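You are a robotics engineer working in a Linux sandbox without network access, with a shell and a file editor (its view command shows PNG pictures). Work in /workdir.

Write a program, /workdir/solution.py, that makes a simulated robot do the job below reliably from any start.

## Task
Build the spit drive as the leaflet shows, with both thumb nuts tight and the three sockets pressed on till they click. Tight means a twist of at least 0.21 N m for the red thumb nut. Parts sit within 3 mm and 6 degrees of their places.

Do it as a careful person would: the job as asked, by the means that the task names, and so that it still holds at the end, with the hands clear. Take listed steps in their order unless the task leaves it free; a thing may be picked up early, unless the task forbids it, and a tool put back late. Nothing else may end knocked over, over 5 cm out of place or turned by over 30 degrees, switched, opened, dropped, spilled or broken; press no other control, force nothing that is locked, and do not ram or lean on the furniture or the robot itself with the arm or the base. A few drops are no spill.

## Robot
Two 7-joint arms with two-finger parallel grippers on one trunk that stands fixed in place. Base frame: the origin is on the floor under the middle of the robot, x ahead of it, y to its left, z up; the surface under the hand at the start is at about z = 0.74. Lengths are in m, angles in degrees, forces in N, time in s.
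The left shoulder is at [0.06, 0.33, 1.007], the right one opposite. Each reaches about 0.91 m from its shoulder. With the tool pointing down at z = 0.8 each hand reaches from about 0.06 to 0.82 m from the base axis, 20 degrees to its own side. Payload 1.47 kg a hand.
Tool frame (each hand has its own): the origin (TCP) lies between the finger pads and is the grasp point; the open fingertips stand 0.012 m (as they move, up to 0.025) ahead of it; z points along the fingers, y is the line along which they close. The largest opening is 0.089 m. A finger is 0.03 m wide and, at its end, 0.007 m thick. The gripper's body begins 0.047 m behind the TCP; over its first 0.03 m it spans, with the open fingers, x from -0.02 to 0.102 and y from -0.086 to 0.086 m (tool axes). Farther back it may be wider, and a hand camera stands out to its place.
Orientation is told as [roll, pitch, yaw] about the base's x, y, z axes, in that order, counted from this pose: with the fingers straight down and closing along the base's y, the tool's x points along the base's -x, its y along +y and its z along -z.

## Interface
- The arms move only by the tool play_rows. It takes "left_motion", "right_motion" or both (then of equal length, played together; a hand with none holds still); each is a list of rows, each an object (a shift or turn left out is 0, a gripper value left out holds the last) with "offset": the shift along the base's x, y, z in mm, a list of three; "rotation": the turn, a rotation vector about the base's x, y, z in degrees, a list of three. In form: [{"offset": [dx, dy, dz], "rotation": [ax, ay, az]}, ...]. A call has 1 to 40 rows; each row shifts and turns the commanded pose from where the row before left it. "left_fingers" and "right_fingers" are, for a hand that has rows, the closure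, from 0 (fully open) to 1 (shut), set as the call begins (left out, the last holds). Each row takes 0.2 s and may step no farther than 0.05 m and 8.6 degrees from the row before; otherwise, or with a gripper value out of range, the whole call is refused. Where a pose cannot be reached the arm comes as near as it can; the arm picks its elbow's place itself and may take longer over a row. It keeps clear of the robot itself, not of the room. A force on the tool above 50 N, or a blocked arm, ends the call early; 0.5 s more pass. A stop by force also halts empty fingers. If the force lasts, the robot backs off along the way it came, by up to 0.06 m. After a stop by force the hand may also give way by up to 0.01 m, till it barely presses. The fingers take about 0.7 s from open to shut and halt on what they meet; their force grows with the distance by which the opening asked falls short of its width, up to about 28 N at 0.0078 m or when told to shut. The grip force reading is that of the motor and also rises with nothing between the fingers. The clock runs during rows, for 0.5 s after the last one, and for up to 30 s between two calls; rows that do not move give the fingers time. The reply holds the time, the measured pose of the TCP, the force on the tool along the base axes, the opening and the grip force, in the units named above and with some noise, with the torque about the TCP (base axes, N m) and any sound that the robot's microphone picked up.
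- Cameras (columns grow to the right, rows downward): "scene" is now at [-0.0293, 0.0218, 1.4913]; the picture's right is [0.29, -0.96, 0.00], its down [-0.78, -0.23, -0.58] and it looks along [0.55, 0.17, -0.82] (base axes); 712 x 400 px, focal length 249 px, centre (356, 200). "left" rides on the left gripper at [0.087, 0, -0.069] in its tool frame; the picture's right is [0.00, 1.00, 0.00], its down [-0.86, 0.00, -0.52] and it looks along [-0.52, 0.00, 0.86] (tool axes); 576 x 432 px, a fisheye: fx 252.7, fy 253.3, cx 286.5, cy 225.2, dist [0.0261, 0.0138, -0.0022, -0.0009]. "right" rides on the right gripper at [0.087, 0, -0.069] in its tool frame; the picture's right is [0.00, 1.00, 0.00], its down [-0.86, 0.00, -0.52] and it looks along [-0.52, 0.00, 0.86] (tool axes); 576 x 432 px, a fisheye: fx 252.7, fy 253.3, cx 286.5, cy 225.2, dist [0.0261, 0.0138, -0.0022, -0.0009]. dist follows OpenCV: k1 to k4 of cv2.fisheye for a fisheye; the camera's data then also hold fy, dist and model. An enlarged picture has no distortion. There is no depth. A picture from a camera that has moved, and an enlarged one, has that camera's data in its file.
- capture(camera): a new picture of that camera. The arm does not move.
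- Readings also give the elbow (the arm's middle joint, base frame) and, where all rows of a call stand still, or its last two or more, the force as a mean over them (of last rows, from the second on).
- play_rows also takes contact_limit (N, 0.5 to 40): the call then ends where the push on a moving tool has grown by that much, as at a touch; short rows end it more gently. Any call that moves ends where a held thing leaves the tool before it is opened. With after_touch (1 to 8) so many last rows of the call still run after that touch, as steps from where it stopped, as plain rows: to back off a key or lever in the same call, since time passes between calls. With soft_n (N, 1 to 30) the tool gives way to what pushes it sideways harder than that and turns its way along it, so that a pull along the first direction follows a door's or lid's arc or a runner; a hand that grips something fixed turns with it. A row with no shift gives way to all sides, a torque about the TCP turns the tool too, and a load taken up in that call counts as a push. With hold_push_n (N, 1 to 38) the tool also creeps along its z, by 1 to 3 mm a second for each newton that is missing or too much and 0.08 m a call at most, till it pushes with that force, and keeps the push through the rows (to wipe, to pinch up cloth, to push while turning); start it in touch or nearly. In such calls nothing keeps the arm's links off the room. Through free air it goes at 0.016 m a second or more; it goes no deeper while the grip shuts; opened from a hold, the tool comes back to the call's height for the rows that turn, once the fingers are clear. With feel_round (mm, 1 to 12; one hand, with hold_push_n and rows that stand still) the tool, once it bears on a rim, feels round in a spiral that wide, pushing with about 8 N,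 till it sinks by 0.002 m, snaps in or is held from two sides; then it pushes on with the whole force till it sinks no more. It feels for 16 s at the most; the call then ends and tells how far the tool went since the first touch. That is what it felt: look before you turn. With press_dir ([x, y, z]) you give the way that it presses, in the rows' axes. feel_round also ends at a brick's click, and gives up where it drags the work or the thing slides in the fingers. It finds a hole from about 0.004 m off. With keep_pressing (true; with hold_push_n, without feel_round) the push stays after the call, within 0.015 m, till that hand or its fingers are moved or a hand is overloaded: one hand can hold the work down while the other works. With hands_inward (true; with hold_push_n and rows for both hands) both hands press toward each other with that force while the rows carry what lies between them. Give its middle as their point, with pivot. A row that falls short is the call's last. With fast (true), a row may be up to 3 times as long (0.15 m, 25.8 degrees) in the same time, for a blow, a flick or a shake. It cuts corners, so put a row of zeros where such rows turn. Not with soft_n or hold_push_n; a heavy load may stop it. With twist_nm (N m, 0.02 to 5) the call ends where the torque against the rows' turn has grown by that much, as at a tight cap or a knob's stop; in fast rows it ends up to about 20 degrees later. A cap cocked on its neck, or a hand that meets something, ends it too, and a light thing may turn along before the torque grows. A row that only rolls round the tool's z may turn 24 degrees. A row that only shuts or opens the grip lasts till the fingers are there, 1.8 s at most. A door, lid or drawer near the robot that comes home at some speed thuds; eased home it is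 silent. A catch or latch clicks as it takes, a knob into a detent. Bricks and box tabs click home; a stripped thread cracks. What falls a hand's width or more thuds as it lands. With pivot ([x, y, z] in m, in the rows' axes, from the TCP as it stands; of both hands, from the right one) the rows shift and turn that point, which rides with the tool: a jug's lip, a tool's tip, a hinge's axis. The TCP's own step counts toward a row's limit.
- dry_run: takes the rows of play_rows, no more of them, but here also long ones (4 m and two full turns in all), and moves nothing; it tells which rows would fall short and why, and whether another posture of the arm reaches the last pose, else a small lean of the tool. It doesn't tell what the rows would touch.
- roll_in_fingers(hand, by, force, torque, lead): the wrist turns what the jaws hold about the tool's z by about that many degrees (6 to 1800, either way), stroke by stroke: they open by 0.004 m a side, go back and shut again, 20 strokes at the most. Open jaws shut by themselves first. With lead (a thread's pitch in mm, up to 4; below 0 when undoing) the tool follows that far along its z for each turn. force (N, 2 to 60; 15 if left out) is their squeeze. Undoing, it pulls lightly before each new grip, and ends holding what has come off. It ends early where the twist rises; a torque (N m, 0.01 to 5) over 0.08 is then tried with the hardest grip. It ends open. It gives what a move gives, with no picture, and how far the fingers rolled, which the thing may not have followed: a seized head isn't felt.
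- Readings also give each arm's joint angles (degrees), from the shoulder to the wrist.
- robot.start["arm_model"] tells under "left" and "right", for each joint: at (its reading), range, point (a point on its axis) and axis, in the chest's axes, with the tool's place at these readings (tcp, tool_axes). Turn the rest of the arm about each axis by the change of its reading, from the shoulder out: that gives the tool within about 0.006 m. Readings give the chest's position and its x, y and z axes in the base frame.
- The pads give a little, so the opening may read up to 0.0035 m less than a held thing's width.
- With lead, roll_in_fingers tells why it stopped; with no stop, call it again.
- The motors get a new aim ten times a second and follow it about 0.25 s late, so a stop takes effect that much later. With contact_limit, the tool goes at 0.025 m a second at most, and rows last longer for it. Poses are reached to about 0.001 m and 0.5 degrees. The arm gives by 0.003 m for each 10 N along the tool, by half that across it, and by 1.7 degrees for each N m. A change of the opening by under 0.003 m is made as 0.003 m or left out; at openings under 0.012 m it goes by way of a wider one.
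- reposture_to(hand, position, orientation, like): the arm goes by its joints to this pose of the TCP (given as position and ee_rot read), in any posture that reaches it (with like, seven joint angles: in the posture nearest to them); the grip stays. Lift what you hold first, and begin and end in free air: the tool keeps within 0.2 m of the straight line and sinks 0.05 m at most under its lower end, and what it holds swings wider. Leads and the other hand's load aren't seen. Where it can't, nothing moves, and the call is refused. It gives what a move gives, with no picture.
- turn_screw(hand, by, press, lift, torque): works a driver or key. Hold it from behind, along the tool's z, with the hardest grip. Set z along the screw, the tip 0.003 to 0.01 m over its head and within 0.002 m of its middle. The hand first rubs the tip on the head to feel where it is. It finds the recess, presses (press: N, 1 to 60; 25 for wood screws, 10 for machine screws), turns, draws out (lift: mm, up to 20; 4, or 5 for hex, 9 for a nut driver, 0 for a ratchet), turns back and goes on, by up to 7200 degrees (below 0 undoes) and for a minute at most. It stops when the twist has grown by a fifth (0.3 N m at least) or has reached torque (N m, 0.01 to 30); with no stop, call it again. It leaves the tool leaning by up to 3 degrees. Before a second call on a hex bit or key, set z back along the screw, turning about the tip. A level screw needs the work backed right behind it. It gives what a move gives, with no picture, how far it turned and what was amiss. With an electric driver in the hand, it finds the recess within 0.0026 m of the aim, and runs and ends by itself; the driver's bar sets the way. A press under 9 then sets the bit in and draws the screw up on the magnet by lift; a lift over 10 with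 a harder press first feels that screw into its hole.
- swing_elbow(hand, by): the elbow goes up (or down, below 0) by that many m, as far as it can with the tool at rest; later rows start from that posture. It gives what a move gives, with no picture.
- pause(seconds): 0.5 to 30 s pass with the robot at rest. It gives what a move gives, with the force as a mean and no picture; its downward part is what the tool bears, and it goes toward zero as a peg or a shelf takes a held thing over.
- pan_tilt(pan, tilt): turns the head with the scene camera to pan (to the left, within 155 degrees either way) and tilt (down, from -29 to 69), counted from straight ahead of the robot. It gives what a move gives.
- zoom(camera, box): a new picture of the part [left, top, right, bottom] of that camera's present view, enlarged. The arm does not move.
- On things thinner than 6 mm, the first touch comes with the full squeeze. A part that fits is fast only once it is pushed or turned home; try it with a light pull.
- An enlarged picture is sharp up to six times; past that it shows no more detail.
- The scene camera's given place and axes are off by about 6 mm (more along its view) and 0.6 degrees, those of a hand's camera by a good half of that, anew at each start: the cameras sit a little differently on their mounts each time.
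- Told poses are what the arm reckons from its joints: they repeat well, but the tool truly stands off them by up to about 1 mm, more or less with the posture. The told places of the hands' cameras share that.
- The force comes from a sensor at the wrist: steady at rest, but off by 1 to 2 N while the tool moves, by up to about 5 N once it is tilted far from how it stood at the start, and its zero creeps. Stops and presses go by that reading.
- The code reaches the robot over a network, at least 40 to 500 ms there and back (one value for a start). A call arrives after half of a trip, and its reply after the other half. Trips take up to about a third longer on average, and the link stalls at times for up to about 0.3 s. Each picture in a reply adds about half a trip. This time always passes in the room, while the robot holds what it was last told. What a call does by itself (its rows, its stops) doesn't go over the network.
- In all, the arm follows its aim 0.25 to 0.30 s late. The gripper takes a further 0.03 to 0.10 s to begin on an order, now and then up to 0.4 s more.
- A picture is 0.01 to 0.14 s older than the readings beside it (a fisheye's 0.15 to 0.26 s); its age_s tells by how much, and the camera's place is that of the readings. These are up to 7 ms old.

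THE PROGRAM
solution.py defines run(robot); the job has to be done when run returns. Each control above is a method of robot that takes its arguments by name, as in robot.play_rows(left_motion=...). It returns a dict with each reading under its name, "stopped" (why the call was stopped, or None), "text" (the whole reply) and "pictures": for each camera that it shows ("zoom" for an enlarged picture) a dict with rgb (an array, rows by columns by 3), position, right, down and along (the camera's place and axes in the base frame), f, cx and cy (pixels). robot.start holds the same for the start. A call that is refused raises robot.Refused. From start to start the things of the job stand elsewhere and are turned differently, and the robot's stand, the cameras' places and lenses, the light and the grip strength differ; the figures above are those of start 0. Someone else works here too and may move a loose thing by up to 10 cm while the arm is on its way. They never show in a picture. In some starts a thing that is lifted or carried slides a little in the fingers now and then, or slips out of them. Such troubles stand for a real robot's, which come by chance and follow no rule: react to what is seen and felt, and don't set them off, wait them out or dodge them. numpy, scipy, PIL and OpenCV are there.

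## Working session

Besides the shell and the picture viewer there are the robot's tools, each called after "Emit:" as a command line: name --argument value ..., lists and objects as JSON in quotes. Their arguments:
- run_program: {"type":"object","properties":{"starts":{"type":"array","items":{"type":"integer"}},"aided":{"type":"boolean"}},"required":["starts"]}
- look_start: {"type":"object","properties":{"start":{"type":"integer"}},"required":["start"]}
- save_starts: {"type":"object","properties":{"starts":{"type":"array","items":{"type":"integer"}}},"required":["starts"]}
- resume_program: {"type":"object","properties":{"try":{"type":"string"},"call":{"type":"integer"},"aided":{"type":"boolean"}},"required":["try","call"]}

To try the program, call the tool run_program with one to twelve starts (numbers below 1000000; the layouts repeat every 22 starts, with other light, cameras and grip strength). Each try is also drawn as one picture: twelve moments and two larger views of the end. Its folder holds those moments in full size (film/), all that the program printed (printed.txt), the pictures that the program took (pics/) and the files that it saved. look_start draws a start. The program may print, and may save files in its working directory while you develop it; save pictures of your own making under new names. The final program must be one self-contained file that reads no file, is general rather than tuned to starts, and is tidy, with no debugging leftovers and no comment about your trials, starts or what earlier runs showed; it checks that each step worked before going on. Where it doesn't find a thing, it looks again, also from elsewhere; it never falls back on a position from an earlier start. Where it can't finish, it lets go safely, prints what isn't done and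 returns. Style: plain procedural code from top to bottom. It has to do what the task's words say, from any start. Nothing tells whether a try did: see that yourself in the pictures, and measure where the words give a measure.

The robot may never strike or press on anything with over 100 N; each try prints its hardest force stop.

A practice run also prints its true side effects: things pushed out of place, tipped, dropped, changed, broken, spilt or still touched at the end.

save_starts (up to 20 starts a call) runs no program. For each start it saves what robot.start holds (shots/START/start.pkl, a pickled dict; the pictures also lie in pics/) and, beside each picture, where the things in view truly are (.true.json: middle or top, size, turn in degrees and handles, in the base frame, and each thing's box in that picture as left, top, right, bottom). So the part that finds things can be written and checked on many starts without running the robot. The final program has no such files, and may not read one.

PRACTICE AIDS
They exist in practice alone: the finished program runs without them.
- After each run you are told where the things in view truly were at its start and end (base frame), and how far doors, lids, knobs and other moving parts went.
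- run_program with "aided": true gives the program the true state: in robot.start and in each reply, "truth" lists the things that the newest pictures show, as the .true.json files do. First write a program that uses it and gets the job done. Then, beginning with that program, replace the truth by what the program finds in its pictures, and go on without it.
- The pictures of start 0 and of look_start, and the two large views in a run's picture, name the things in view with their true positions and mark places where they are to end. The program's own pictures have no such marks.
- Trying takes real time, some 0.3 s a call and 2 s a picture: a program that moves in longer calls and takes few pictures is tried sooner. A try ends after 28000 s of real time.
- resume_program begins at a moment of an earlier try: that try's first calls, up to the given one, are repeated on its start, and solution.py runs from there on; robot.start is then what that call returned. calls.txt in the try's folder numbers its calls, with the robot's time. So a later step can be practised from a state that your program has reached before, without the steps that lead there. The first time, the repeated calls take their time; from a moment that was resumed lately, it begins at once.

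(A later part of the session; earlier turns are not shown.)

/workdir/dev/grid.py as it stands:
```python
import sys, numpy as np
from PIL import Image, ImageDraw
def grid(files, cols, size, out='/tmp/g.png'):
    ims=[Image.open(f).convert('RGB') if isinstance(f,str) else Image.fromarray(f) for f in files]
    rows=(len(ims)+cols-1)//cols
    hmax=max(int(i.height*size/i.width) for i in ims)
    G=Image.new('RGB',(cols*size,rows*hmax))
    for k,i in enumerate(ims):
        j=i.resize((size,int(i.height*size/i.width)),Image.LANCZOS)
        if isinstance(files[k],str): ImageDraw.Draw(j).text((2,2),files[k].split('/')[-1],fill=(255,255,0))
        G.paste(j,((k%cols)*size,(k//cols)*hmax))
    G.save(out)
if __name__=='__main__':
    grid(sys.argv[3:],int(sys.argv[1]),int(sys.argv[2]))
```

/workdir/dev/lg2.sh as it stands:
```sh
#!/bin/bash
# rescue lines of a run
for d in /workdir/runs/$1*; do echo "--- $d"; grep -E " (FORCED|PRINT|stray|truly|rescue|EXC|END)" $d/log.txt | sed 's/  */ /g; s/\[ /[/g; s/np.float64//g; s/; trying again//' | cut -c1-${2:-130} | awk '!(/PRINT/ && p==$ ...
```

Emit:
resume_program --try "029_start17" --call 177 --aided true

```text
start 17: the program ran to its end; ended at 399 s after 18 calls; force stops 0; side effects: none; picture: runs/034_start17/film.png
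truly, at the start (base frame, m): large brass gear middle [0.722, 0.433, 0.763], turned -119.0 degrees; large brass gear middle [0.591, 0.555, 0.763], turned 32.0 degrees; large brass gear middle [0.776, 0.041, 0.763], turned -96.0 degrees; small white gear middle [0.652, -0.236, 0.752], turned -158.0 degrees; spacer sleeve middle [0.589, 0.347, 0.753], turned 67.0 degrees; small white gear middle [0.784, -0.104, 0.752], turned -143.0 degrees; spacer sleeve middle [0.728, 0.519, 0.753], turned -145.0 degrees; blue bearing bar middle [0.491, 0.132, 0.758], turned -89.0 degrees; red thumb nut middle [0.531, -0.17, 0.749], turned 28.0 degrees; red thumb nut middle [0.734, -0.258, 0.749], turned 82.0 degrees; black spit socket middle [0.597, 0.04, 0.756], turned 87.0 degrees; black spit socket middle [0.454, -0.121, 0.756], turned 103.0 degrees; black spit socket middle [0.632, -0.346, 0.756], turned -50.0 degrees; bar rest middle [0.491, 0.132, 0.747], turned -89.0 degrees
truly, at the end (base frame, m): large brass gear middle [0.675, 0.11, 0.813], turned -144.0 degrees; large brass gear middle [0.675, 0.223, 0.813], turned 18.0 degrees; large brass gear middle [0.675, -0.003, 0.813], turned -108.0 degrees; small white gear middle [0.675, 0.053, 0.802], turned -137.0 degrees; spacer sleeve middle [0.675, -0.069, 0.803], turned 2.0 degrees; small white gear middle [0.675, 0.166, 0.802], turned -135.0 degrees; spacer sleeve middle [0.675, 0.288, 0.803], turned -69.0 degrees; blue bearing bar middle [0.587, 0.112, 0.744], turned -88.0 degrees; red thumb nut middle [0.531, -0.17, 0.749], turned 28.0 degrees; red thumb nut middle [0.734, -0.258, 0.749], turned 82.0 degrees; black spit socket middle [0.501, 0.018, 0.753], turned 15.0 degrees; black spit socket middle [0.454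, -0.121, 0.756], turned 103.0 degrees; black spit socket middle [0.632, -0.346, 0.756], turned -50.0 degrees
    try: return _follow(job, hand, goal, **options)
                ~~~~~~~^^^^^^^^^^^^^^^^^^^^^^^^^^^^
  File "solution.py", line 603, in follow_way
    stopped = move(job, hand, poses[0], *poses, step=0.026, **options)
  File "solution.py", line 1928, in slipping
    raise SystemError
SystemError
```

```bash
cd /workdir; dev/lg2.sh 034 200 2; python3 dev/grid.py 2 600 $(for r in 031 032 033 034; do ls runs/${r}*/pics/*zoom.png | tail -1; done)
```

```text
--- /workdir/runs/034_start17
#10 386s FORCED SLIP 11 13 [0.639 0.11 0.871 -89.9 0. ]
#13 390s truly [(' bar', [0.587, 0.112, 0.744], -88.0, 180, [0.74, 0.748]), ('rest', [0.479, 0.132, 0.747], -94.0, 0, [0.74, 0.754])]
```

View /tmp/g.png

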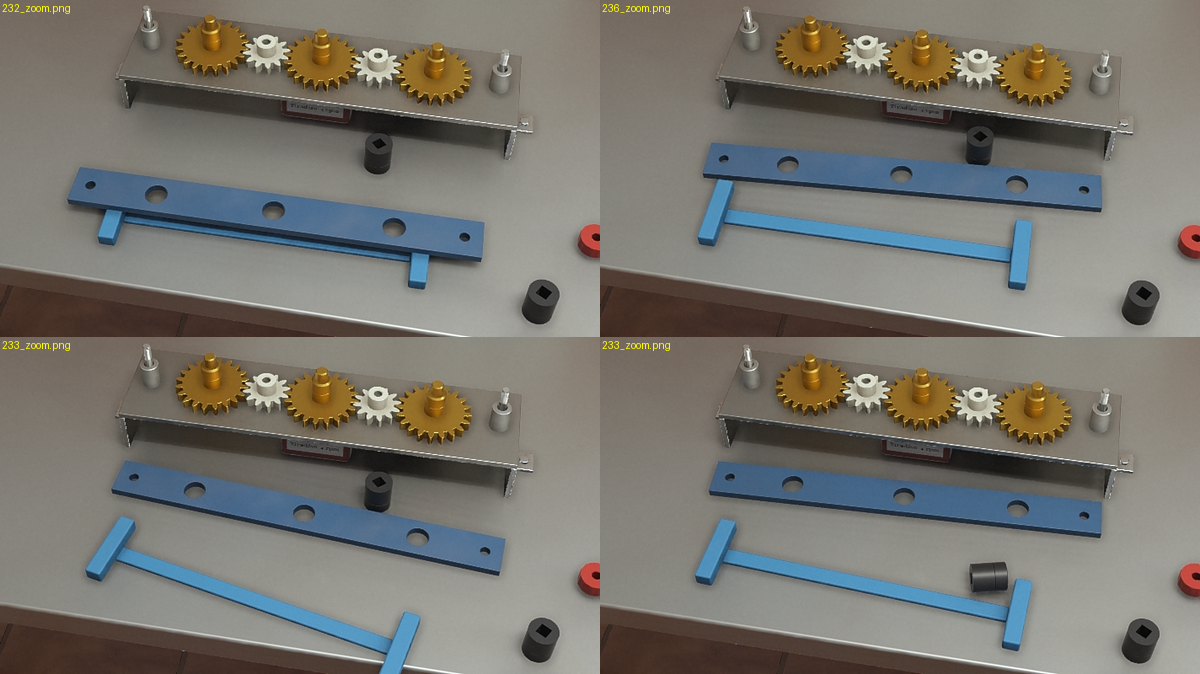

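```bash
cd /workdir; ls; wc -l dev/p*.py dev/*.sh; cat dev/build.sh; cat dev/x_bar.py
```

```text
dev
pics
runs
shots
solution.py
start0
  153 dev/p1_head.py
   80 dev/p2_move.py
   46 dev/p3_cam.py
  182 dev/p4_wire.py
  244 dev/p5_room.py
  239 dev/p6_find.py
  248 dev/p6b_stray.py
  640 dev/p7_work.py
    2 dev/parts_tmp.py
    5 dev/build.sh
    3 dev/lg.sh
    3 dev/lg2.sh
    3 dev/ls.sh
    2 dev/off.sh
    3 dev/res.sh
 1853 total
#!/bin/bash
cd /workdir/dev
cat p1_head.py p2_move.py p3_cam.py p4_wire.py p5_room.py p6_find.py p6b_stray.py p7_work.py > core.py
cat core.py "$@" > ../solution.py
python3 -m py_compile ../solution.py && rm -rf ../__pycache__
# ======== forced slip of the bar (dev only)
FRAC = float(open("/workdir/dev/frac.txt").read().split()[0]); GO_ON = "go" in open("/workdir/dev/frac.txt").read()
_follow = follow_way
_move = move
DONE = []
def follow_way(job, hand, goal, **options):
    global move
    if job.held and job.held.part.kind == "bar" and distance(pose_of(job, hand), goal) > 0.05 and not DONE:
        def slipping(job, hand, *goals, **o):
            global move
            move = _move; DONE.append(1)
            k = max(1, int(FRAC * len(goals)))
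            _move(job, hand, *goals[:k], step=o["step"])
            note("FORCED SLIP", k, len(goals), pose_of(job, hand))
            _move(job, hand, *goals[k:k + 4] or goals[-1:], step=o["step"], opening=job.held.width + 0.004)
            call(job, "pause", seconds=2.0); call(job, "capture", camera="scene")
            note("truly", [(t["name"][-4:], t["centre"], t["yaw"], t["tilt"], t["foot_top_z"]) for t in job.reading.get("truth") or [] if "bar" in t["name"]])
            if not GO_ON:
                job.held = None; park(job); scene_view(job, np.r_[job.base[:2] - (0.1, 0), TABLE], 0.3)
                raise SystemError
        move = slipping
    try: return _follow(job, hand, goal, **options)
    finally: move = _move
```

```bash
cd /workdir; grep -n "^def \|^class " dev/p*.py | awk -F'[:(]' '{printf "%s:%s:%s | ", substr($1,5,4), $2, $3} END {print ""}' | sed 's/def //g'
```

```text
p1_h:34:kind_of | p1_h:86:class Trouble | p1_h:92:bearing | p1_h:96:toward | p1_h:100:distance | p1_h:105:wrap | p1_h:109:turn_z | p1_h:114:turn_y | p1_h:119:tool_axes | p1_h:125:tip_depth | p1_h:130:wrist_distance | p1_h:137:stretch | p1_h:141:outward | p1_h:146:nearer_hand | p1_h:150:post_top | p2_m:3:call | p2_m:10:measured_axes | p2_m:15:pose_of | p2_m:24:opening_of | p2_m:28:poses_between | p2_m:35:closure | p2_m:39:row_of | p2_m:44:move | p2_m:64:set_fingers | p2_m:69:settle | p2_m:77:raised | p3_c:3:camera_axes | p3_c:7:corrected | p3_c:15:project | p3_c:20:in_picture | p3_c:25:look | p4_w:5:edge_points | p4_w:9:ring | p4_w:20:spokes | p4_w:26:lines | p4_w:35:rectangle | p4_w:39:flanks | p4_w:45:placed | p4_w:55:teeth | p4_w:64:square_hole | p4_w:68:outline_of | p4_w:103:edge_field | p4_w:115:edge_scores | p4_w:133:grid_of | p4_w:137:fit | p4_w:165:fit_upright | p4_w:171:fit_held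 | p5_r:3:box | p5_r:8:disc | p5_r:12:height_map | p5_r:38:widened | p5_r:43:height_at | p5_r:48:under_deck | p5_r:57:in_free_air | p5_r:61:gripper_points | p5_r:73:gap_under | p5_r:79:hovering | p5_r:83:vantage | p5_r:92:free_ways | p5_r:112:skimming | p5_r:127:travel | p5_r:136:follow_way | p5_r:150:take_parked_posture | p5_r:155:park | p5_r:164:grip_pose | p5_r:172:station_costs | p5_r:196:plan_move | p5_r:220:free_places | p5_r:228:plan_relay | p6_f:3:new_part | p6_f:11:colours_round | p6_f:18:has_colour | p6_f:31:rough_outline | p6_f:40:unhidden | p6_f:46:in_sight | p6_f:52:spot | p6_f:76:loose | p6_f:80:free_posts | p6_f:85:missing | p6_f:89:untried | p6_f:94:notice | p6_f:115:forget | p6_f:119:lose | p6_f:124:view_from_above | p6_f:131:scene_view | p6_f:139:find_fixture | p6_f:150:find_leaflet | p6_f:155:find_bar | p6_f:162:find_base | p6_f:167:shift_fixtures | p6_f:176:sight_base | p6_f:190:adjust | p6_f:212:fit_posts | p6_f:226:calibrate | p6b_:7:solid | p6b_:15:rims | p6b_:30:stray_outline | p6b_:44:new_hunt | p6b_:53:stray_scores | p6b_:75:stray_places | p6b_:98:guess_strays | p6b_:118:fit_stray | p6b_:139:spot_strays | p6b_:151:views_round | p6b_:166:examine | p6b_:178:find_stray | p6b_:187:search_round | p6b_:194:stray_grips | p6b_:226:plan_rescue | p7_w:3:grips | p7_w:7:check_grip | p7_w:15:lower | p7_w:29:rise | p7_w:35:measure | p7_w:55:hold | p7_w:64:close_on | p7_w:78:take | p7_w:87:measure_grip | p7_w:104:pose_for | p7_w:119:let_go | p7_w:129:set_down | p7_w:145:put_aside | p7_w:154:press | p7_w:160:slide_on | p7_w:194:height_on_post | p7_w:214:hand_over | p7_w:225:seat_of | p7_w:230:brass_beside | p7_w:234:yaw_for | p7_w:242:check_teeth | p7_w:251:push_till_click | p7_w:272:press_home | p7_w:302:tighten | p7_w:330:check_post | p7_w:339:rescue | p7_w:363:stand_up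 | p7_w:380:search_picture | p7_w:387:find_knocked | p7_w:397:look_for | p7_w:428:next_part | p7_w:440:way_out | p7_w:451:draw_out | p7_w:487:put_on | p7_w:510:move_part | p7_w:545:get_clear | p7_w:559:undone | p7_w:565:work_on | p7_w:579:assemble | p7_w:597:wind_up | p7_w:608:new_job | p7_w:619:survey | p7_w:632:run | 
```

```bash
cd /workdir/dev; cat p7_work.py | head -330
```

```text
# ---------------------------------------------------------------- taking and putting

def grips(job, hand, width):
    return -0.004 < opening_of(job, hand) - width < 0.002 and job.reading[hand + "_finger_force"] > 8


def check_grip(job, hand):
    if not grips(job, hand, job.held.width):
        kind, job.held, job.upset = job.held.part.kind, None, True
        job.lost[kind] = pose_of(job, hand)[:3]
        job.cleared.clear()
        raise Trouble(f"the {kind} slipped out of the fingers")


def lower(job, hand, goal):
    """Go straight down, quickly through free air and then by feel; returns how far short it ended."""
    points = gripper_points(opening_of(job, hand))
    if job.held:
        points = np.vstack([points, job.held.points])
    wide = widened(np.maximum(height_map(job, job.parts), DECK), 0.015)
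    above = np.r_[goal[:2], pose_of(job, hand)[2], goal[3:]]
    free = min(gap_under(wide, points, above) - 0.012, above[2] - goal[2] - 0.012)
    if free > 0.015:
        move(job, hand, raised(above, -free), step=0.03)
    move(job, hand, goal, contact_limit=TOUCH)
    return pose_of(job, hand)[2] - goal[2]


def rise(job, hand):
    pose = pose_of(job, hand)
    if pose[2] < HOVER - 0.004:
        move(job, hand, raised(pose, min(0.01, HOVER - pose[2])), hovering(pose), step=0.03, rest=1)


def measure(job, hand, part):
    """Look at a loose part and what is round it from above, and take its exact place."""
    view = look(job, hand, part.foot + 0.01 * UP, 0.24 if part.kind == "bar" else 0.125)
    if part.kind == "bar":
        fits = [fit(view, outline_of("bar", 0), [*part.foot[:2], z, part.yaw, 0], [0.02, 0.02, 0, 3, 0], 2 * MM)
                for z in (REST, TABLE)]
        pose, quality = max(fits, key=lambda found: found[1])
    else:
        pose, quality = fit_upright(view, part.kind, part.foot, 0.012)
    note("measure", part.kind, (pose[:3] - part.foot) / MM, quality)
    if quality < min(SURE[part.kind], 1 if part.foot[2] < DECK else ON_POST):
        lose(job, part)
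        notice(job, view)
        raise Trouble(f"the {part.kind} is not where it was")
    notice(job, view)
    forget(job, part)
    vars(part).update(foot=pose[:3], yaw=pose[3], quality=1.0)
    job.parts.append(part)


def hold(job, hand, part, width, foot, yaw, lean):
    """Note how a part sits in the fingers: it is upright once the hand has tilted on by `lean`."""
    pose, axes = pose_of(job, hand), measured_axes(job, hand)
    tilt, offset = pose[4] + lean, (foot - pose[:3]) @ axes * [1, 0, 1]
    rim = rectangle(*BAR_HALF, 0, 8) if part.kind == "bar" else ring(KINDS[part.kind].radius / MM, 0)
    job.held = SimpleNamespace(part=part, hand=hand, width=width, offset=offset, yaw=yaw - pose[3], tilt=tilt,
                               points=offset + rim[:, :3] @ tool_axes(0, tilt))


def close_on(job, hand, pose, before, kind, opening):
    """Go down to the pose `before`, from there round a part, and grip it."""
    travel(job, hand, hovering(before), opening=opening)
    blocked = lower(job, hand, before) > 2 * MM
    if not blocked and before is not pose and move(job, hand, pose, contact_limit=TOUCH):
        blocked = np.linalg.norm(pose_of(job, hand)[:3] - pose[:3]) > 3 * MM
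        if blocked:
            move(job, hand, before)
    if blocked:
        raise Trouble(f"something is in the fingers' way to the {kind}")
    settle(job, hand, pose)
    set_fingers(job, hand, 0)


def take(job, part, plan):
    hand, width = plan.hand, KINDS[part.kind].width
    close_on(job, hand, plan.take, plan.take, part.kind, width + PLAY)
    if not grips(job, hand, width):
        raise Trouble(f"the fingers did not get the {part.kind}")
    hold(job, hand, part, width, part.foot, pose_of(job, hand)[3] if part.kind == "bar" else part.yaw, 0)
    forget(job, part)


def measure_grip(job, hand):
    """See how the part sits in the fingers now: it may have slid or turned in them."""
    held, pose = job.held, pose_of(job, hand)
    kind, foot = held.part.kind, pose[:3] + measured_axes(job, hand) @ held.offset
    view = look(job, hand, foot + KINDS[kind].height / 2 * UP, 0.12 if kind == "bar" else KINDS[kind].radius + 0.028)
    turn = 5 if 0 < KINDS[kind].period < 180 else 0
    fits = [fit_held(view, kind, foot, pose[3] + held.yaw, pose[3], [slid, 0.5 * MM, slid, turn, leant])
            for slid, leant in ((0.5 * MM, 0), (1.5 * MM, 30), (13 * MM, 30))]
    seen, yaw, lean, quality = fits[np.argmax([found[3] - 0.08 * freedom for freedom, found in enumerate(fits)])]
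    note("grip", kind, (seen - foot) @ turn_z(pose[3]) / MM, yaw - pose[3] - held.yaw, lean, quality, np.array([f[3] for f in fits]))
    if quality < 0.33:
        raise Trouble(f"the {kind} is not to be made out in the fingers")
    if np.linalg.norm(seen - foot) > 2.4 * MM or abs(lean) > 0.5:
        hold(job, hand, held.part, held.width, seen, yaw, lean)
    job.held.yaw = yaw - pose[3]


def pose_for(job, foot, yaw, head):
    """A tool pose, as near that head as there is room, that has the held part upright at a place; or None."""
    held = job.held
    period = KINDS[held.part.kind].period or 6
    heads = head + wrap(yaw - held.yaw - head, period) + period * np.array(sorted(range(-40, 41), key=abs))
    heads = heads[abs(heads - outward(job, held.hand, foot)) < WRIST_RANGE + 8]
    wide = widened(height_map(job, job.parts, foot), 2 * MM)
    points = gripper_points(held.width + PLAY)
    for head in heads:
        pose = np.r_[foot - tool_axes(head, held.tilt) @ held.offset, head, held.tilt]
        if gap_under(wide, points, pose) > -MM and stretch(job, held.hand, hovering(pose)) < FULL_STRETCH + 0.003:
            return pose
    return None


def let_go(job, hand):
    """Open and rise; the part is known to be where it was left."""
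    part, pose = job.held.part, pose_of(job, hand)
    vars(part).update(foot=pose[:3] + measured_axes(job, hand) @ job.held.offset, yaw=pose[3] + job.held.yaw)
    set_fingers(job, hand, job.held.width + PLAY)
    job.held = None
    job.parts.append(part)
    rise(job, hand)


def set_down(job, hand, places, head=None):
    """Stand the held part on the first of these places that the hand gets down to."""
    part, head = job.held.part, pose_of(job, hand)[3] if head is None else head
    yaw = job.rest[2] if part.kind == "bar" else head + job.held.yaw
    goals = (pose_for(job, place, yaw, head) for place in places)
    for _, goal in zip(range(4), (goal for goal in goals if goal is not None)):
        travel(job, hand, hovering(goal))
        short = lower(job, hand, raised(goal, -0.008))
        check_grip(job, hand)
        if short < 0.018:
            let_go(job, hand)
            part.foot[2] = REST if part.kind == "bar" else TABLE
            return
    raise Trouble(f"there is no place to put the {part.kind} down")


def put_aside(job, hand):
    """Put the held part down: the bar on its rest, another on the nearest free place of the table."""
    if job.held.part.kind == "bar":
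        set_down(job, hand, [np.r_[job.rest[:2], REST] - (back, 0, 0) for back in (0, 0.02)])
    else:
        pose = pose_of(job, hand)
        set_down(job, hand, sorted(free_places(job, job.held.part), key=lambda place: distance(place, pose))[::7])


def press(job, hand, force, turns=(0,) * 5, **options):
    """Push straight down with a force, turning by these steps."""
    rows = [{"rotation": [0, 0, turn]} for turn in turns]
    call(job, "play_rows", **{hand + "_motion": rows}, hold_push_n=force, press_dir=[0, 0, -1], **options)


def slide_on(job, hand, kind, goal, entry):
    """Bring the held part down over its post, which it meets `entry` above the goal; returns whether it went.

    Where it catches, the hand first gives way sideways, then feels round for the hole, then wiggles it.
    """
    def height():
        check_grip(job, hand)
        return pose_of(job, hand)[2] - goal[2]

    above = raised(goal, entry + 3 * MM)
    travel(job, hand, hovering(goal))
    if not move(job, hand, above, contact_limit=TOUCH):
        settle(job, hand, above)
        move(job, hand, raised(goal, -2 * MM), contact_limit=TOUCH)
    note("touch", height() / MM)
    stalls = 0
    while 2 * MM < height() < entry + 6 * MM and stalls < 3:
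        before = height()
        at_teeth = kind == "white gear" and before < 13 * MM
        if stalls == 0:
            press(job, hand, 8, soft_n=1)
        elif stalls == 1 and not at_teeth:
            press(job, hand, 8, feel_round=4 if before > entry - 2.5 * MM else 2)
        else:
            twist = 0.2 if kind == "bar" else 2
            press(job, hand, 4 if at_teeth else 8, [twist] * 4 + [-twist] * 8 + [twist] * 4, twist_nm=0.15)
        note("help", stalls, height() / MM)
        stalls = stalls + 1 if height() > before - 1.5 * MM else 0
        if not stalls and height() > MM:
            move(job, hand, raised(pose_of(job, hand), -height() - 2 * MM), contact_limit=TOUCH)
            note("touch", height() / MM)
    return height() < 2.5 * MM


def height_on_post(job, hand, part, post):
    """Look how high over its seat a part is on a post: inf if it is perched askew, None if it isn't there."""
    spec = KINDS[part.kind]
    seat = np.r_[post_top(job, post)[:2], spec.seat]
    view = look(job, hand, seat + spec.height / 2 * UP, 0.22 if part.kind == "bar" else spec.radius + 0.035)
    outline = outline_of(part.kind, bearing(view.position - seat))
    turn = 1 if part.kind == "bar" else spec.period / 2
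    (pose, quality), (perched, perched_quality) = (
        fit(view, outline, [*seat + 0.013 * UP, part.yaw, 0], [aside, aside, 0.016, turn, 0], step)
        for aside, step in ((0.5 * MM, 0.8 * MM), (6 * MM, 1.5 * MM)))
    note("seat", part.kind, (pose[:3] - seat) / MM, wrap(pose[3] - job.base[2], spec.period or 360), quality, (perched[:3] - seat) / MM, perched_quality)
    if perched_quality > (quality + 0.12 if quality > ON_POST else ON_POST) and distance(perched, seat) > 2.5 * MM:
        vars(part).update(foot=perched[:3], yaw=perched[3])
        return np.inf
    if quality < ON_POST:
        return None
    vars(part).update(foot=np.r_[seat[:2], pose[2]], yaw=pose[3])
    return pose[2] - seat[2]


def hand_over(job, point, opening):
    """Bring the nearer hand over a point, as upright as it reaches."""
    hand = nearer_hand(job, point)
    poses = [np.r_[point[:2], HOVER, outward(job, hand, point), tilt] for tilt in TILTS]
    travel(job, hand, next((pose for pose in poses if stretch(job, hand, pose) <= FULL_STRETCH), poses[0]),
           opening=opening, rest=2)
    return hand


# ---------------------------------------------------------------- the leaflet's steps

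def seat_of(job, kind, post):
    """Where a part's foot comes to rest when it is slid on."""
    return np.r_[post_top(job, post)[:2], KINDS[kind].seat + STANDS_OFF.get(kind, 0)]


def brass_beside(job, post, reach):
    return [part for part in job.parts if part.kind == "brass gear" and part.post and abs(part.post - post) <= reach]


def yaw_for(job, kind, post):
    """The brass gears all stand alike, near to a tooth along the base; a white gear turns its gaps to them."""
    neighbours = brass_beside(job, post, 1 if kind == "white gear" else 2)
    turned = wrap(neighbours[0].yaw - job.base[2], 18) if neighbours else 0
    turned += np.mean([wrap(part.yaw - job.base[2] - turned, 18) for part in neighbours] or [0])
    return job.base[2] + {"brass gear": turned, "white gear": 15 - turned * 20 / 12}.get(kind, 0)


def check_teeth(job, post):
    """Look at the brass gears beside a pin; if no gear could mesh with both, the outer one is to be set anew."""
    gears = sorted(brass_beside(job, post, 1), key=lambda gear: abs(gear.post - 3))
    for gear in gears:
        height_on_post(job, hand_over(job, gear.foot, 0.06), gear, gear.post)
    if abs(wrap(gears[0].yaw - gears[1].yaw, 18)) > 3:
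        gears[1].post = None


def push_till_click(job, hand, tip):
    """Push down step by step and ease off again; returns whether it clicked.

    The arm gives under the load, so each step also brings its tip back over the spot and takes out its lean.
    """
    def tip_place():
        return pose_of(job, hand)[:3] + measured_axes(job, hand) @ tip

    spot, axes, zero = tip_place(), measured_axes(job, hand), job.reading[hand + "_force"][2]
    pushed, force, text, stopped = np.zeros(6), 0, "", None
    while not stopped and "snap" not in text and force < FIRM and pushed[2] > -45:
        lean = Rotation.from_matrix(axes @ measured_axes(job, hand).T).as_rotvec(degrees=True)
        step = np.r_[0.6 * (spot - tip_place())[:2] / MM, -3 if force < 12 else -1.5, 0.6 * lean[:2], 0]
        reply = call(job, "play_rows", **{hand + "_motion": [row_of(step)]})
        pushed, force, text, stopped = pushed + step, reply[hand + "_force"][2] - zero, reply["text"], reply["stopped"]
    if not stopped:
        text += call(job, "play_rows", **{hand + "_motion": [row_of(-pushed / 3)] * 3})["text"]
    note("push", pushed, force, "snap" in text)
    return "snap" in text


def press_home(job, socket):
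    """Press a socket down with the fingertips till it clicks, and see that it is home.

    A hand that has to tilt to reach it presses with the fingertips' lower edges, across its middle.
    """
    top, hand = np.r_[socket.foot[:2], KINDS["socket"].seat + KINDS["socket"].height], nearer_hand(job, socket.foot)
    head = outward(job, hand, top)
    for tilt in (0, 8, 13, 18, 24):
        tip = np.array([-0.016 * (tilt > 0), 0, tip_depth(0.012)])
        pose = np.r_[top - tool_axes(head, tilt) @ tip, head, tilt]
        if stretch(job, hand, hovering(pose)) < FULL_STRETCH:
            break
    for _ in range(3):
        travel(job, hand, hovering(pose), opening=0.012)
        settle(job, hand, hovering(pose))
        proud = lower(job, hand, raised(pose, -2 * MM)) - 2 * MM
        clicked = push_till_click(job, hand, tip)
        note("press", proud / MM, clicked)
        rise(job, hand)
        height = height_on_post(job, hand_over(job, top, 0.06), socket, socket.post)
        if height is None:
            lose(job, socket)
            raise Trouble("the socket came off its spindle")
        if height < (3.5 if clicked else 2) * MM and (clicked or proud < 2 * MM):
            socket.fast = True
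            return
    socket.post, socket.doubtful = None, job.upset
    raise Trouble("the socket does not click home")


def tighten(job, nut):
    """Spin a nut down its stud till it takes the torque, and see that it bears on the bar."""
    for torque in (TIGHT, TIGHT, TIGHT - 0.06, TIGHT - 0.06):
        hand = hand_over(job, nut.foot, KINDS[nut.kind].width + PLAY)
        grip = grip_pose(nut.kind, nut.foot, pose_of(job, hand)[3])
        if lower(job, hand, grip) > 2 * MM:
            raise Trouble("something is in the fingers' way to the thumb nut")
        settle(job, hand, grip)
        stopped = None
        for _ in range(6):
            left = pose_of(job, hand)[2] - grip[2] + nut.foot[2] - KINDS[nut.kind].seat + 2 * MM
            if stopped or left < 0.5 * MM:
                break
            stopped = call(job, "roll_in_fingers", hand=hand, by=float(min(360 * left / LEAD, 1800)), force=15,
                           torque=torque, lead=LEAD / MM)["stopped"]
        rise(job, hand)
        height = height_on_post(job, hand, nut, nut.post)
        if height is None:
            lose(job, nut)
            raise Trouble("the thumb nut came off its stud")
        if stopped and "torque asked" in stopped and height < 3 * MM:
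            nut.fast = True
            return
    if not stopped:
        nut.post, nut.doubtful = None, True
    raise Trouble("the thumb nut does not get tight")


def check_post(job, hand, part, post):
```

```bash
cd /workdir/dev; sed -n 330,640p p7_work.py
```

```text
def check_post(job, hand, part, post):
    """Look at a part that should be on a post: it counts as placed, as still loose, or as lost."""
    height = height_on_post(job, hand, part, post)
    if height is None:
        forget(job, part)
    elif height < STANDS_OFF.get(part.kind, 0) + 5 * MM:
        part.post, part.fast = post, part.kind not in STANDS_OFF


def rescue(job, stray):
    """Turn a stray as far toward upright as the hand tilts, and put it where there is room to do that again."""
    plan = plan_rescue(job, stray)
    note("rescue", plan.hand, plan.take, plan.before[:3] - plan.take[:3], plan.turn, plan.opening, plan.skew, plan.cost)
    hand, part = plan.hand, new_part(stray.kind, plan.foot, plan.take[3], doubtful=True)
    job.lost[part.kind], job.upset = stray.middle, True
    close_on(job, hand, plan.take, plan.before, part.kind, plan.opening)
    caught = opening_of(job, hand) > 0.012
    if caught:
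        hold(job, hand, part, opening_of(job, hand), part.foot, part.yaw, plan.turn)
    move(job, hand, plan.before, step=0.012)
    if not caught:
        raise Trouble(f"the fingers did not get the fallen {part.kind}")
    handy = job.shoulder[hand][:2] + (0.5, 0)
    places = [place for room in (0.09, 0.05, 0.025)
              for place in sorted(free_places(job, part, room), key=lambda place: distance(place, handy))[:16:4]]
    aside = 0 if plan.skew > 0.7 else np.copysign(90, SIDE[hand] * plan.turn)   # its top points away from the base
    set_down(job, hand, places, outward(job, hand, handy) + aside)
    forget(job, part)
    park(job)
    job.lost[part.kind] = part.foot
    return part.foot + KINDS[part.kind].waist * UP


def stand_up(job, stray):
    """Turn a stray over till it stands where a hand can take it, and list it as a loose part."""
    for _ in range(5):
        if not stray:
            return
        kind, axis = stray.kind, stray.axes[:, 2]
        part = new_part(kind, stray.middle - KINDS[kind].waist * axis, bearing(stray.axes[:, 0]))
        if part.foot[2] < TABLE + 0.004:
            part.foot[2] = TABLE
        if axis[2] > 0.98 and not under_deck(job, part.foot + MM * UP + ring(KINDS[kind].radius / MM, 0)[:, :3]).any() and plan_move(job, part, part.foot, part.yaw, 0).cost < 60:
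            job.parts.append(part)
            return
        print(f"Standing a fallen {kind} up.")
        point = rescue(job, stray)
        stray = examine(job, kind, point) or search_round(job, kind, point)


def search_picture(job, view, kind):
    """Look for a missing part in a picture; after a fall it may lie any way up."""
    notice(job, view)
    if job.upset and missing(job, kind):
        stand_up(job, find_stray(job, kind, [view], job.base, (0.35, 0.65), 1))


def find_knocked(job):
    """A falling part may have pushed the leaflet or the bar's rest: see where they are now."""
    park(job)
    with suppress(Trouble):
        find_leaflet(job)
        if loose(job, "bar"):
            find_bar(job)
    note("knocked", job.leaflet * [1000, 1000, 1], job.rest * [1000, 1000, 1])


def look_for(job, kind):
    """Look for missing parts of a kind: on the free posts, round where one was lost, then from ever other places."""
    lost = job.lost.pop(kind, None)
    for post in free_posts(job, kind):
        seat = seat_of(job, kind, post)
        near = lost is None or distance(lost, seat) < 0.07
        if near and missing(job, kind) and all(distance(part.foot, seat) > 0.01 for part in loose(job, kind)):
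            part = new_part(kind, seat, yaw_for(job, kind, post))
            hand = hand_over(job, seat, 0.06)
            job.parts.append(part)
            check_post(job, hand, part, post)
    if kind == "bar":
        if missing(job, kind):
            park(job)
            find_bar(job)
        return
    if lost is not None and missing(job, kind):
        find_knocked(job)
        stand_up(job, search_round(job, kind, lost))
    for ahead, aside, turn in SEARCH_PLACES:
        if missing(job, kind):
            point = job.base[:2] + (ahead, aside)
            search_picture(job, view_from_above(job, point, nearer_hand(job, point), turn), kind)
    for aside in (0, 0.35, -0.35):
        if missing(job, kind):
            park(job)
            search_picture(job, scene_view(job, np.r_[job.base[:2] + (-0.04, aside), TABLE], 0.33), kind)
    if missing(job, kind):
        job.upset, job.searches = True, job.searches + 1


def next_part(job, kind):
    """A loose part of a kind and the post for it: one that is stuck on a post, or else the leftmost of each."""
    if not loose(job, kind):
        raise Trouble(f"no loose {kind} is to be seen")
    for part in loose(job, kind):
        for post in free_posts(job, kind):
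            if distance(part.foot, post_top(job, post)) < 0.01:
                return part, post
    return (max(loose(job, kind), key=lambda part: part.foot[1]),
            max(free_posts(job, kind), key=lambda post: post_top(job, post)[1]))


def way_out(job, bar):
    """The least shift and turn that give the fingers room beside the bar, and the bar room to rise."""
    heights = widened(height_map(job, [part for part in job.parts if part is not bar]), 6 * MM)
    outline = np.vstack([rectangle(*BAR_HALF, 0, 6), rectangle(0.016, BAR_HALF[1] + 0.023, 0, 6)])
    back = np.r_[toward(job.base[2] + 90), 0]
    for pull, turn in sorted(grid_of(np.arange(0, 25, 3), np.arange(-8, 9)), key=lambda way: way[0] + 1.8 * abs(way[1])):
        if height_at(heights, placed(outline, bar.yaw + turn, bar.foot + pull * MM * back)).max() < REST + 6 * MM:
            return pull * MM * back, turn
    return np.zeros(3), 0


def draw_out(job, bar):
    """Where the bar lies too near the base's deck, reach in at a slant and draw it back along its rest."""
    hand = nearer_hand(job, bar.foot)
    out = outward(job, hand, bar.foot)
    travel(job, hand, np.r_[bar.foot[:2], HOVER, out + wrap(bar.yaw - out, 180), 0], opening=0.06, rest=2)
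    measure(job, hand, bar)
    shift, turn = way_out(job, bar)
    note("way out", shift / MM, turn)
    if not shift.any() and not turn:
        return
    head, opening = out + wrap(bar.yaw - out, 180), KINDS["bar"].width + PLAY
    roll = SLANT * np.sign((job.base[:2] - bar.foot[:2]) @ toward(head + 90))
    _, across, pointing = tool_axes(head, 0, roll).T
    across *= np.sign(across[2])
    middle = bar.foot + KINDS["bar"].height / 2 * UP
    gap = (bar.foot[:2] - job.base[:2]) @ toward(job.base[2] + 90) - BASE_HALF[1] - BAR_HALF[1]
    room = gap + (DECK - middle[2] - 3 * MM) * across[2] - FINGER - 2.5 * MM
    play = np.clip(room / 2, 1.5 * MM, PLAY / 2)
    grip = np.r_[middle + (play - PLAY / 2) * across + (7 * MM - tip_depth(opening)) * pointing, head, 0, roll]
    withdraw = np.r_[-0.06 * pointing, 0, 0, 0]
    note("slant", room / MM, play / MM, grip)
    stopped = move(job, hand, grip + withdraw, opening=opening, contact_limit=TOUCH)
    stopped = stopped or move(job, hand, grip + withdraw / 5, contact_limit=TOUCH) or move(job, hand, grip, contact_limit=TOUCH)
    if not stopped:
        set_fingers(job, hand, 0)
        grip += np.r_[shift, turn, 0, 0]
        move(job, hand, grip + np.r_[-shift + 2 * MM * UP, -turn, 0, 0], grip + np.r_[2 * MM * UP, 0, 0, 0], grip,
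             turn=1.0, contact_limit=3 * TOUCH)
        set_fingers(job, hand, opening)
        bar.foot, bar.yaw = bar.foot + shift, bar.yaw + turn
    move(job, hand, grip + withdraw, step=0.015)
    move(job, hand, hovering(grip[:5]))
    if stopped:
        raise Trouble("something is in the fingers' way to the bar")


def put_on(job, hand, post, head):
    """Set the held part on its post, let go and see that it is home."""
    part = job.held.part
    kind, seat = part.kind, seat_of(job, part.kind, post)
    top = {"bar": POST_TOPS[0], "socket": DECK + KINDS["brass gear"].height}.get(kind, POST_TOPS[post])
    for _ in range(3):
        measure_grip(job, hand)
        goal = pose_for(job, seat, yaw_for(job, kind, post), head)
        if goal is None:
            raise Trouble(f"the {kind} has turned too far in the fingers")
        if slide_on(job, hand, kind, goal, top - seat[2]):
            break
        travel(job, hand, hovering(goal), rest=2)
    else:
        part.doubtful = job.upset and kind != "bar"
        raise Trouble(f"the {kind} does not go down over its post")
    let_go(job, hand)
    check_post(job, hand, part, post)
    if part.post is None:
        job.lost[kind] = seat
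        raise Trouble(f"the {kind} does not sit right on its post")


def move_part(job, kind, turn):
    """Take a loose part to its post, or nearer to it where no hand does well at both places."""
    part, post = next_part(job, kind)
    if part.doubtful:
        forget(job, part)
        stand_up(job, examine(job, kind, part.foot + KINDS[kind].waist * UP))
        if missing(job, kind):
            raise Trouble(f"no {kind} is where one seemed to be")
        return
    if kind == "bar" and part.foot[2] < DECK:
        draw_out(job, part)
    seat, yaw = seat_of(job, kind, post), yaw_for(job, kind, post)
    plan = plan_move(job, part, seat, yaw, turn)
    if plan.cost > 50 and kind != "bar":
        relay = plan_relay(job, part, seat, yaw, turn)
        plan = relay if relay.cost + 25 < plan.cost else plan
    if plan.cost == np.inf:
        part.doubtful = True
        raise Trouble(f"no hand can take the {kind} to its place")
    hand = plan.hand
    travel(job, hand, hovering(plan.take), opening=0.06, rest=2)
    measure(job, hand, part)
    plan = plan_move(job, part, plan.goal, plan.yaw, turn, [hand])
    if plan.cost == np.inf:
        raise Trouble(f"there is no room to take the {kind}")
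    note("plan", kind, post, hand, plan.take, plan.put, plan.cost, "" if plan.goal is seat else "RELAY")
    take(job, part, plan)
    travel(job, hand, hovering(plan.put), rest=2)
    if plan.goal is seat:
        put_on(job, hand, post, plan.put[3])
    else:
        measure_grip(job, hand)
        set_down(job, hand, [plan.goal])


def get_clear(job):
    """After trouble: put down what the hand holds, or else open it and bring it up."""
    hand = job.busy
    if job.held:
        with suppress(Trouble):
            check_grip(job, hand)
    if job.held:
        put_aside(job, hand)
    elif hand:
        if job.reading[hand + "_finger_force"] > 8 and opening_of(job, hand) > 0.005:
            set_fingers(job, hand, opening_of(job, hand) + PLAY)
        rise(job, hand)


def undone(job):
    """The kinds that are not all in place and fast, in the leaflet's order."""
    return [kind for kind, spec in KINDS.items()
            if sum(part.kind == kind and part.post is not None and part.fast for part in job.parts) < len(spec.posts)]


def work_on(job, kind, failures):
    """Do the next thing that a kind of part needs; after failures the hand comes from other sides."""
    placed_parts = [part for part in job.parts if part.kind == kind and part.post is not None and not part.fast]
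    if placed_parts:
        (tighten if kind == "thumb nut" else press_home)(job, placed_parts[0])
        return
    if missing(job, kind):
        look_for(job, kind)
    if kind == "white gear" and failures > 1 and loose(job, kind):
        check_teeth(job, next_part(job, kind)[1])
    if undone(job)[:1] == [kind] and free_posts(job, kind):
        move_part(job, kind, (0, 50, -50, 100, -100)[failures % 5])


def assemble(job):
    """Work through the steps in their order, trying again after trouble."""
    failures, troubled = dict.fromkeys(KINDS, 0), False
    while undone(job):
        kind = undone(job)[0]
        try:
            get_clear(job)
            if troubled:
                park(job)
            troubled = False
            work_on(job, kind, failures[kind])
        except (Trouble, job.robot.Refused) as trouble:
            failures[kind], troubled = failures[kind] + 1, True
            if failures[kind] > 15 or job.searches > 4:
                raise
            print(f"{trouble}; trying again")


def wind_up(job):
    """Leave the hands empty and clear of the work."""
    try:
        get_clear(job)
        park(job)
    except (Trouble, job.robot.Refused):
        if job.held:
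            lower(job, job.busy, raised(pose_of(job, job.busy), -0.16))
            let_go(job, job.busy)


def new_job(robot):
    job = SimpleNamespace(robot=robot, reading=dict(robot.start), lens=dict(robot.start["pictures"]), mount={}, shoulder={},
                          camera_error={camera: np.zeros(6) for camera in HANDS + ("scene",)},
                          bases={}, parts=[], ground=[], lost={}, cleared=[], searches=0, held=None, busy=None, upset=False)
    for hand in HANDS:
        axes, lens = measured_axes(job, hand), job.lens[hand]
        job.mount[hand] = (axes.T @ (lens["position"] - job.reading[hand + "_position"]), axes.T @ camera_axes(lens))
        job.shoulder[hand] = np.add(job.reading["chest position"], robot.start["arm_model"][hand]["point"][1])
    return job


def survey(job):
    """Find the fixtures with the head camera, then the loose parts with the hands' cameras."""
    for hand in HANDS:
        take_parked_posture(job, hand)
    find_base(job)
    find_leaflet(job)
    find_bar(job)
    for hand in ("right", "left"):
        calibrate(job, hand)
        for ahead, aside in ((0.08, 0.12), (0.06, 0.42), (-0.16, 0.3)):
            notice(job, view_from_above(job, job.base[:2] + (ahead, SIDE[hand] * aside), hand))


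def run(robot):
    job = new_job(robot)
    try:
        survey(job)
        assemble(job)
    except (Trouble, robot.Refused) as trouble:
        print(f"Giving up: {trouble}.")
    wind_up(job)
    print("Not done: " + ", ".join(undone(job)) if undone(job) else "The spit drive is built.")
```

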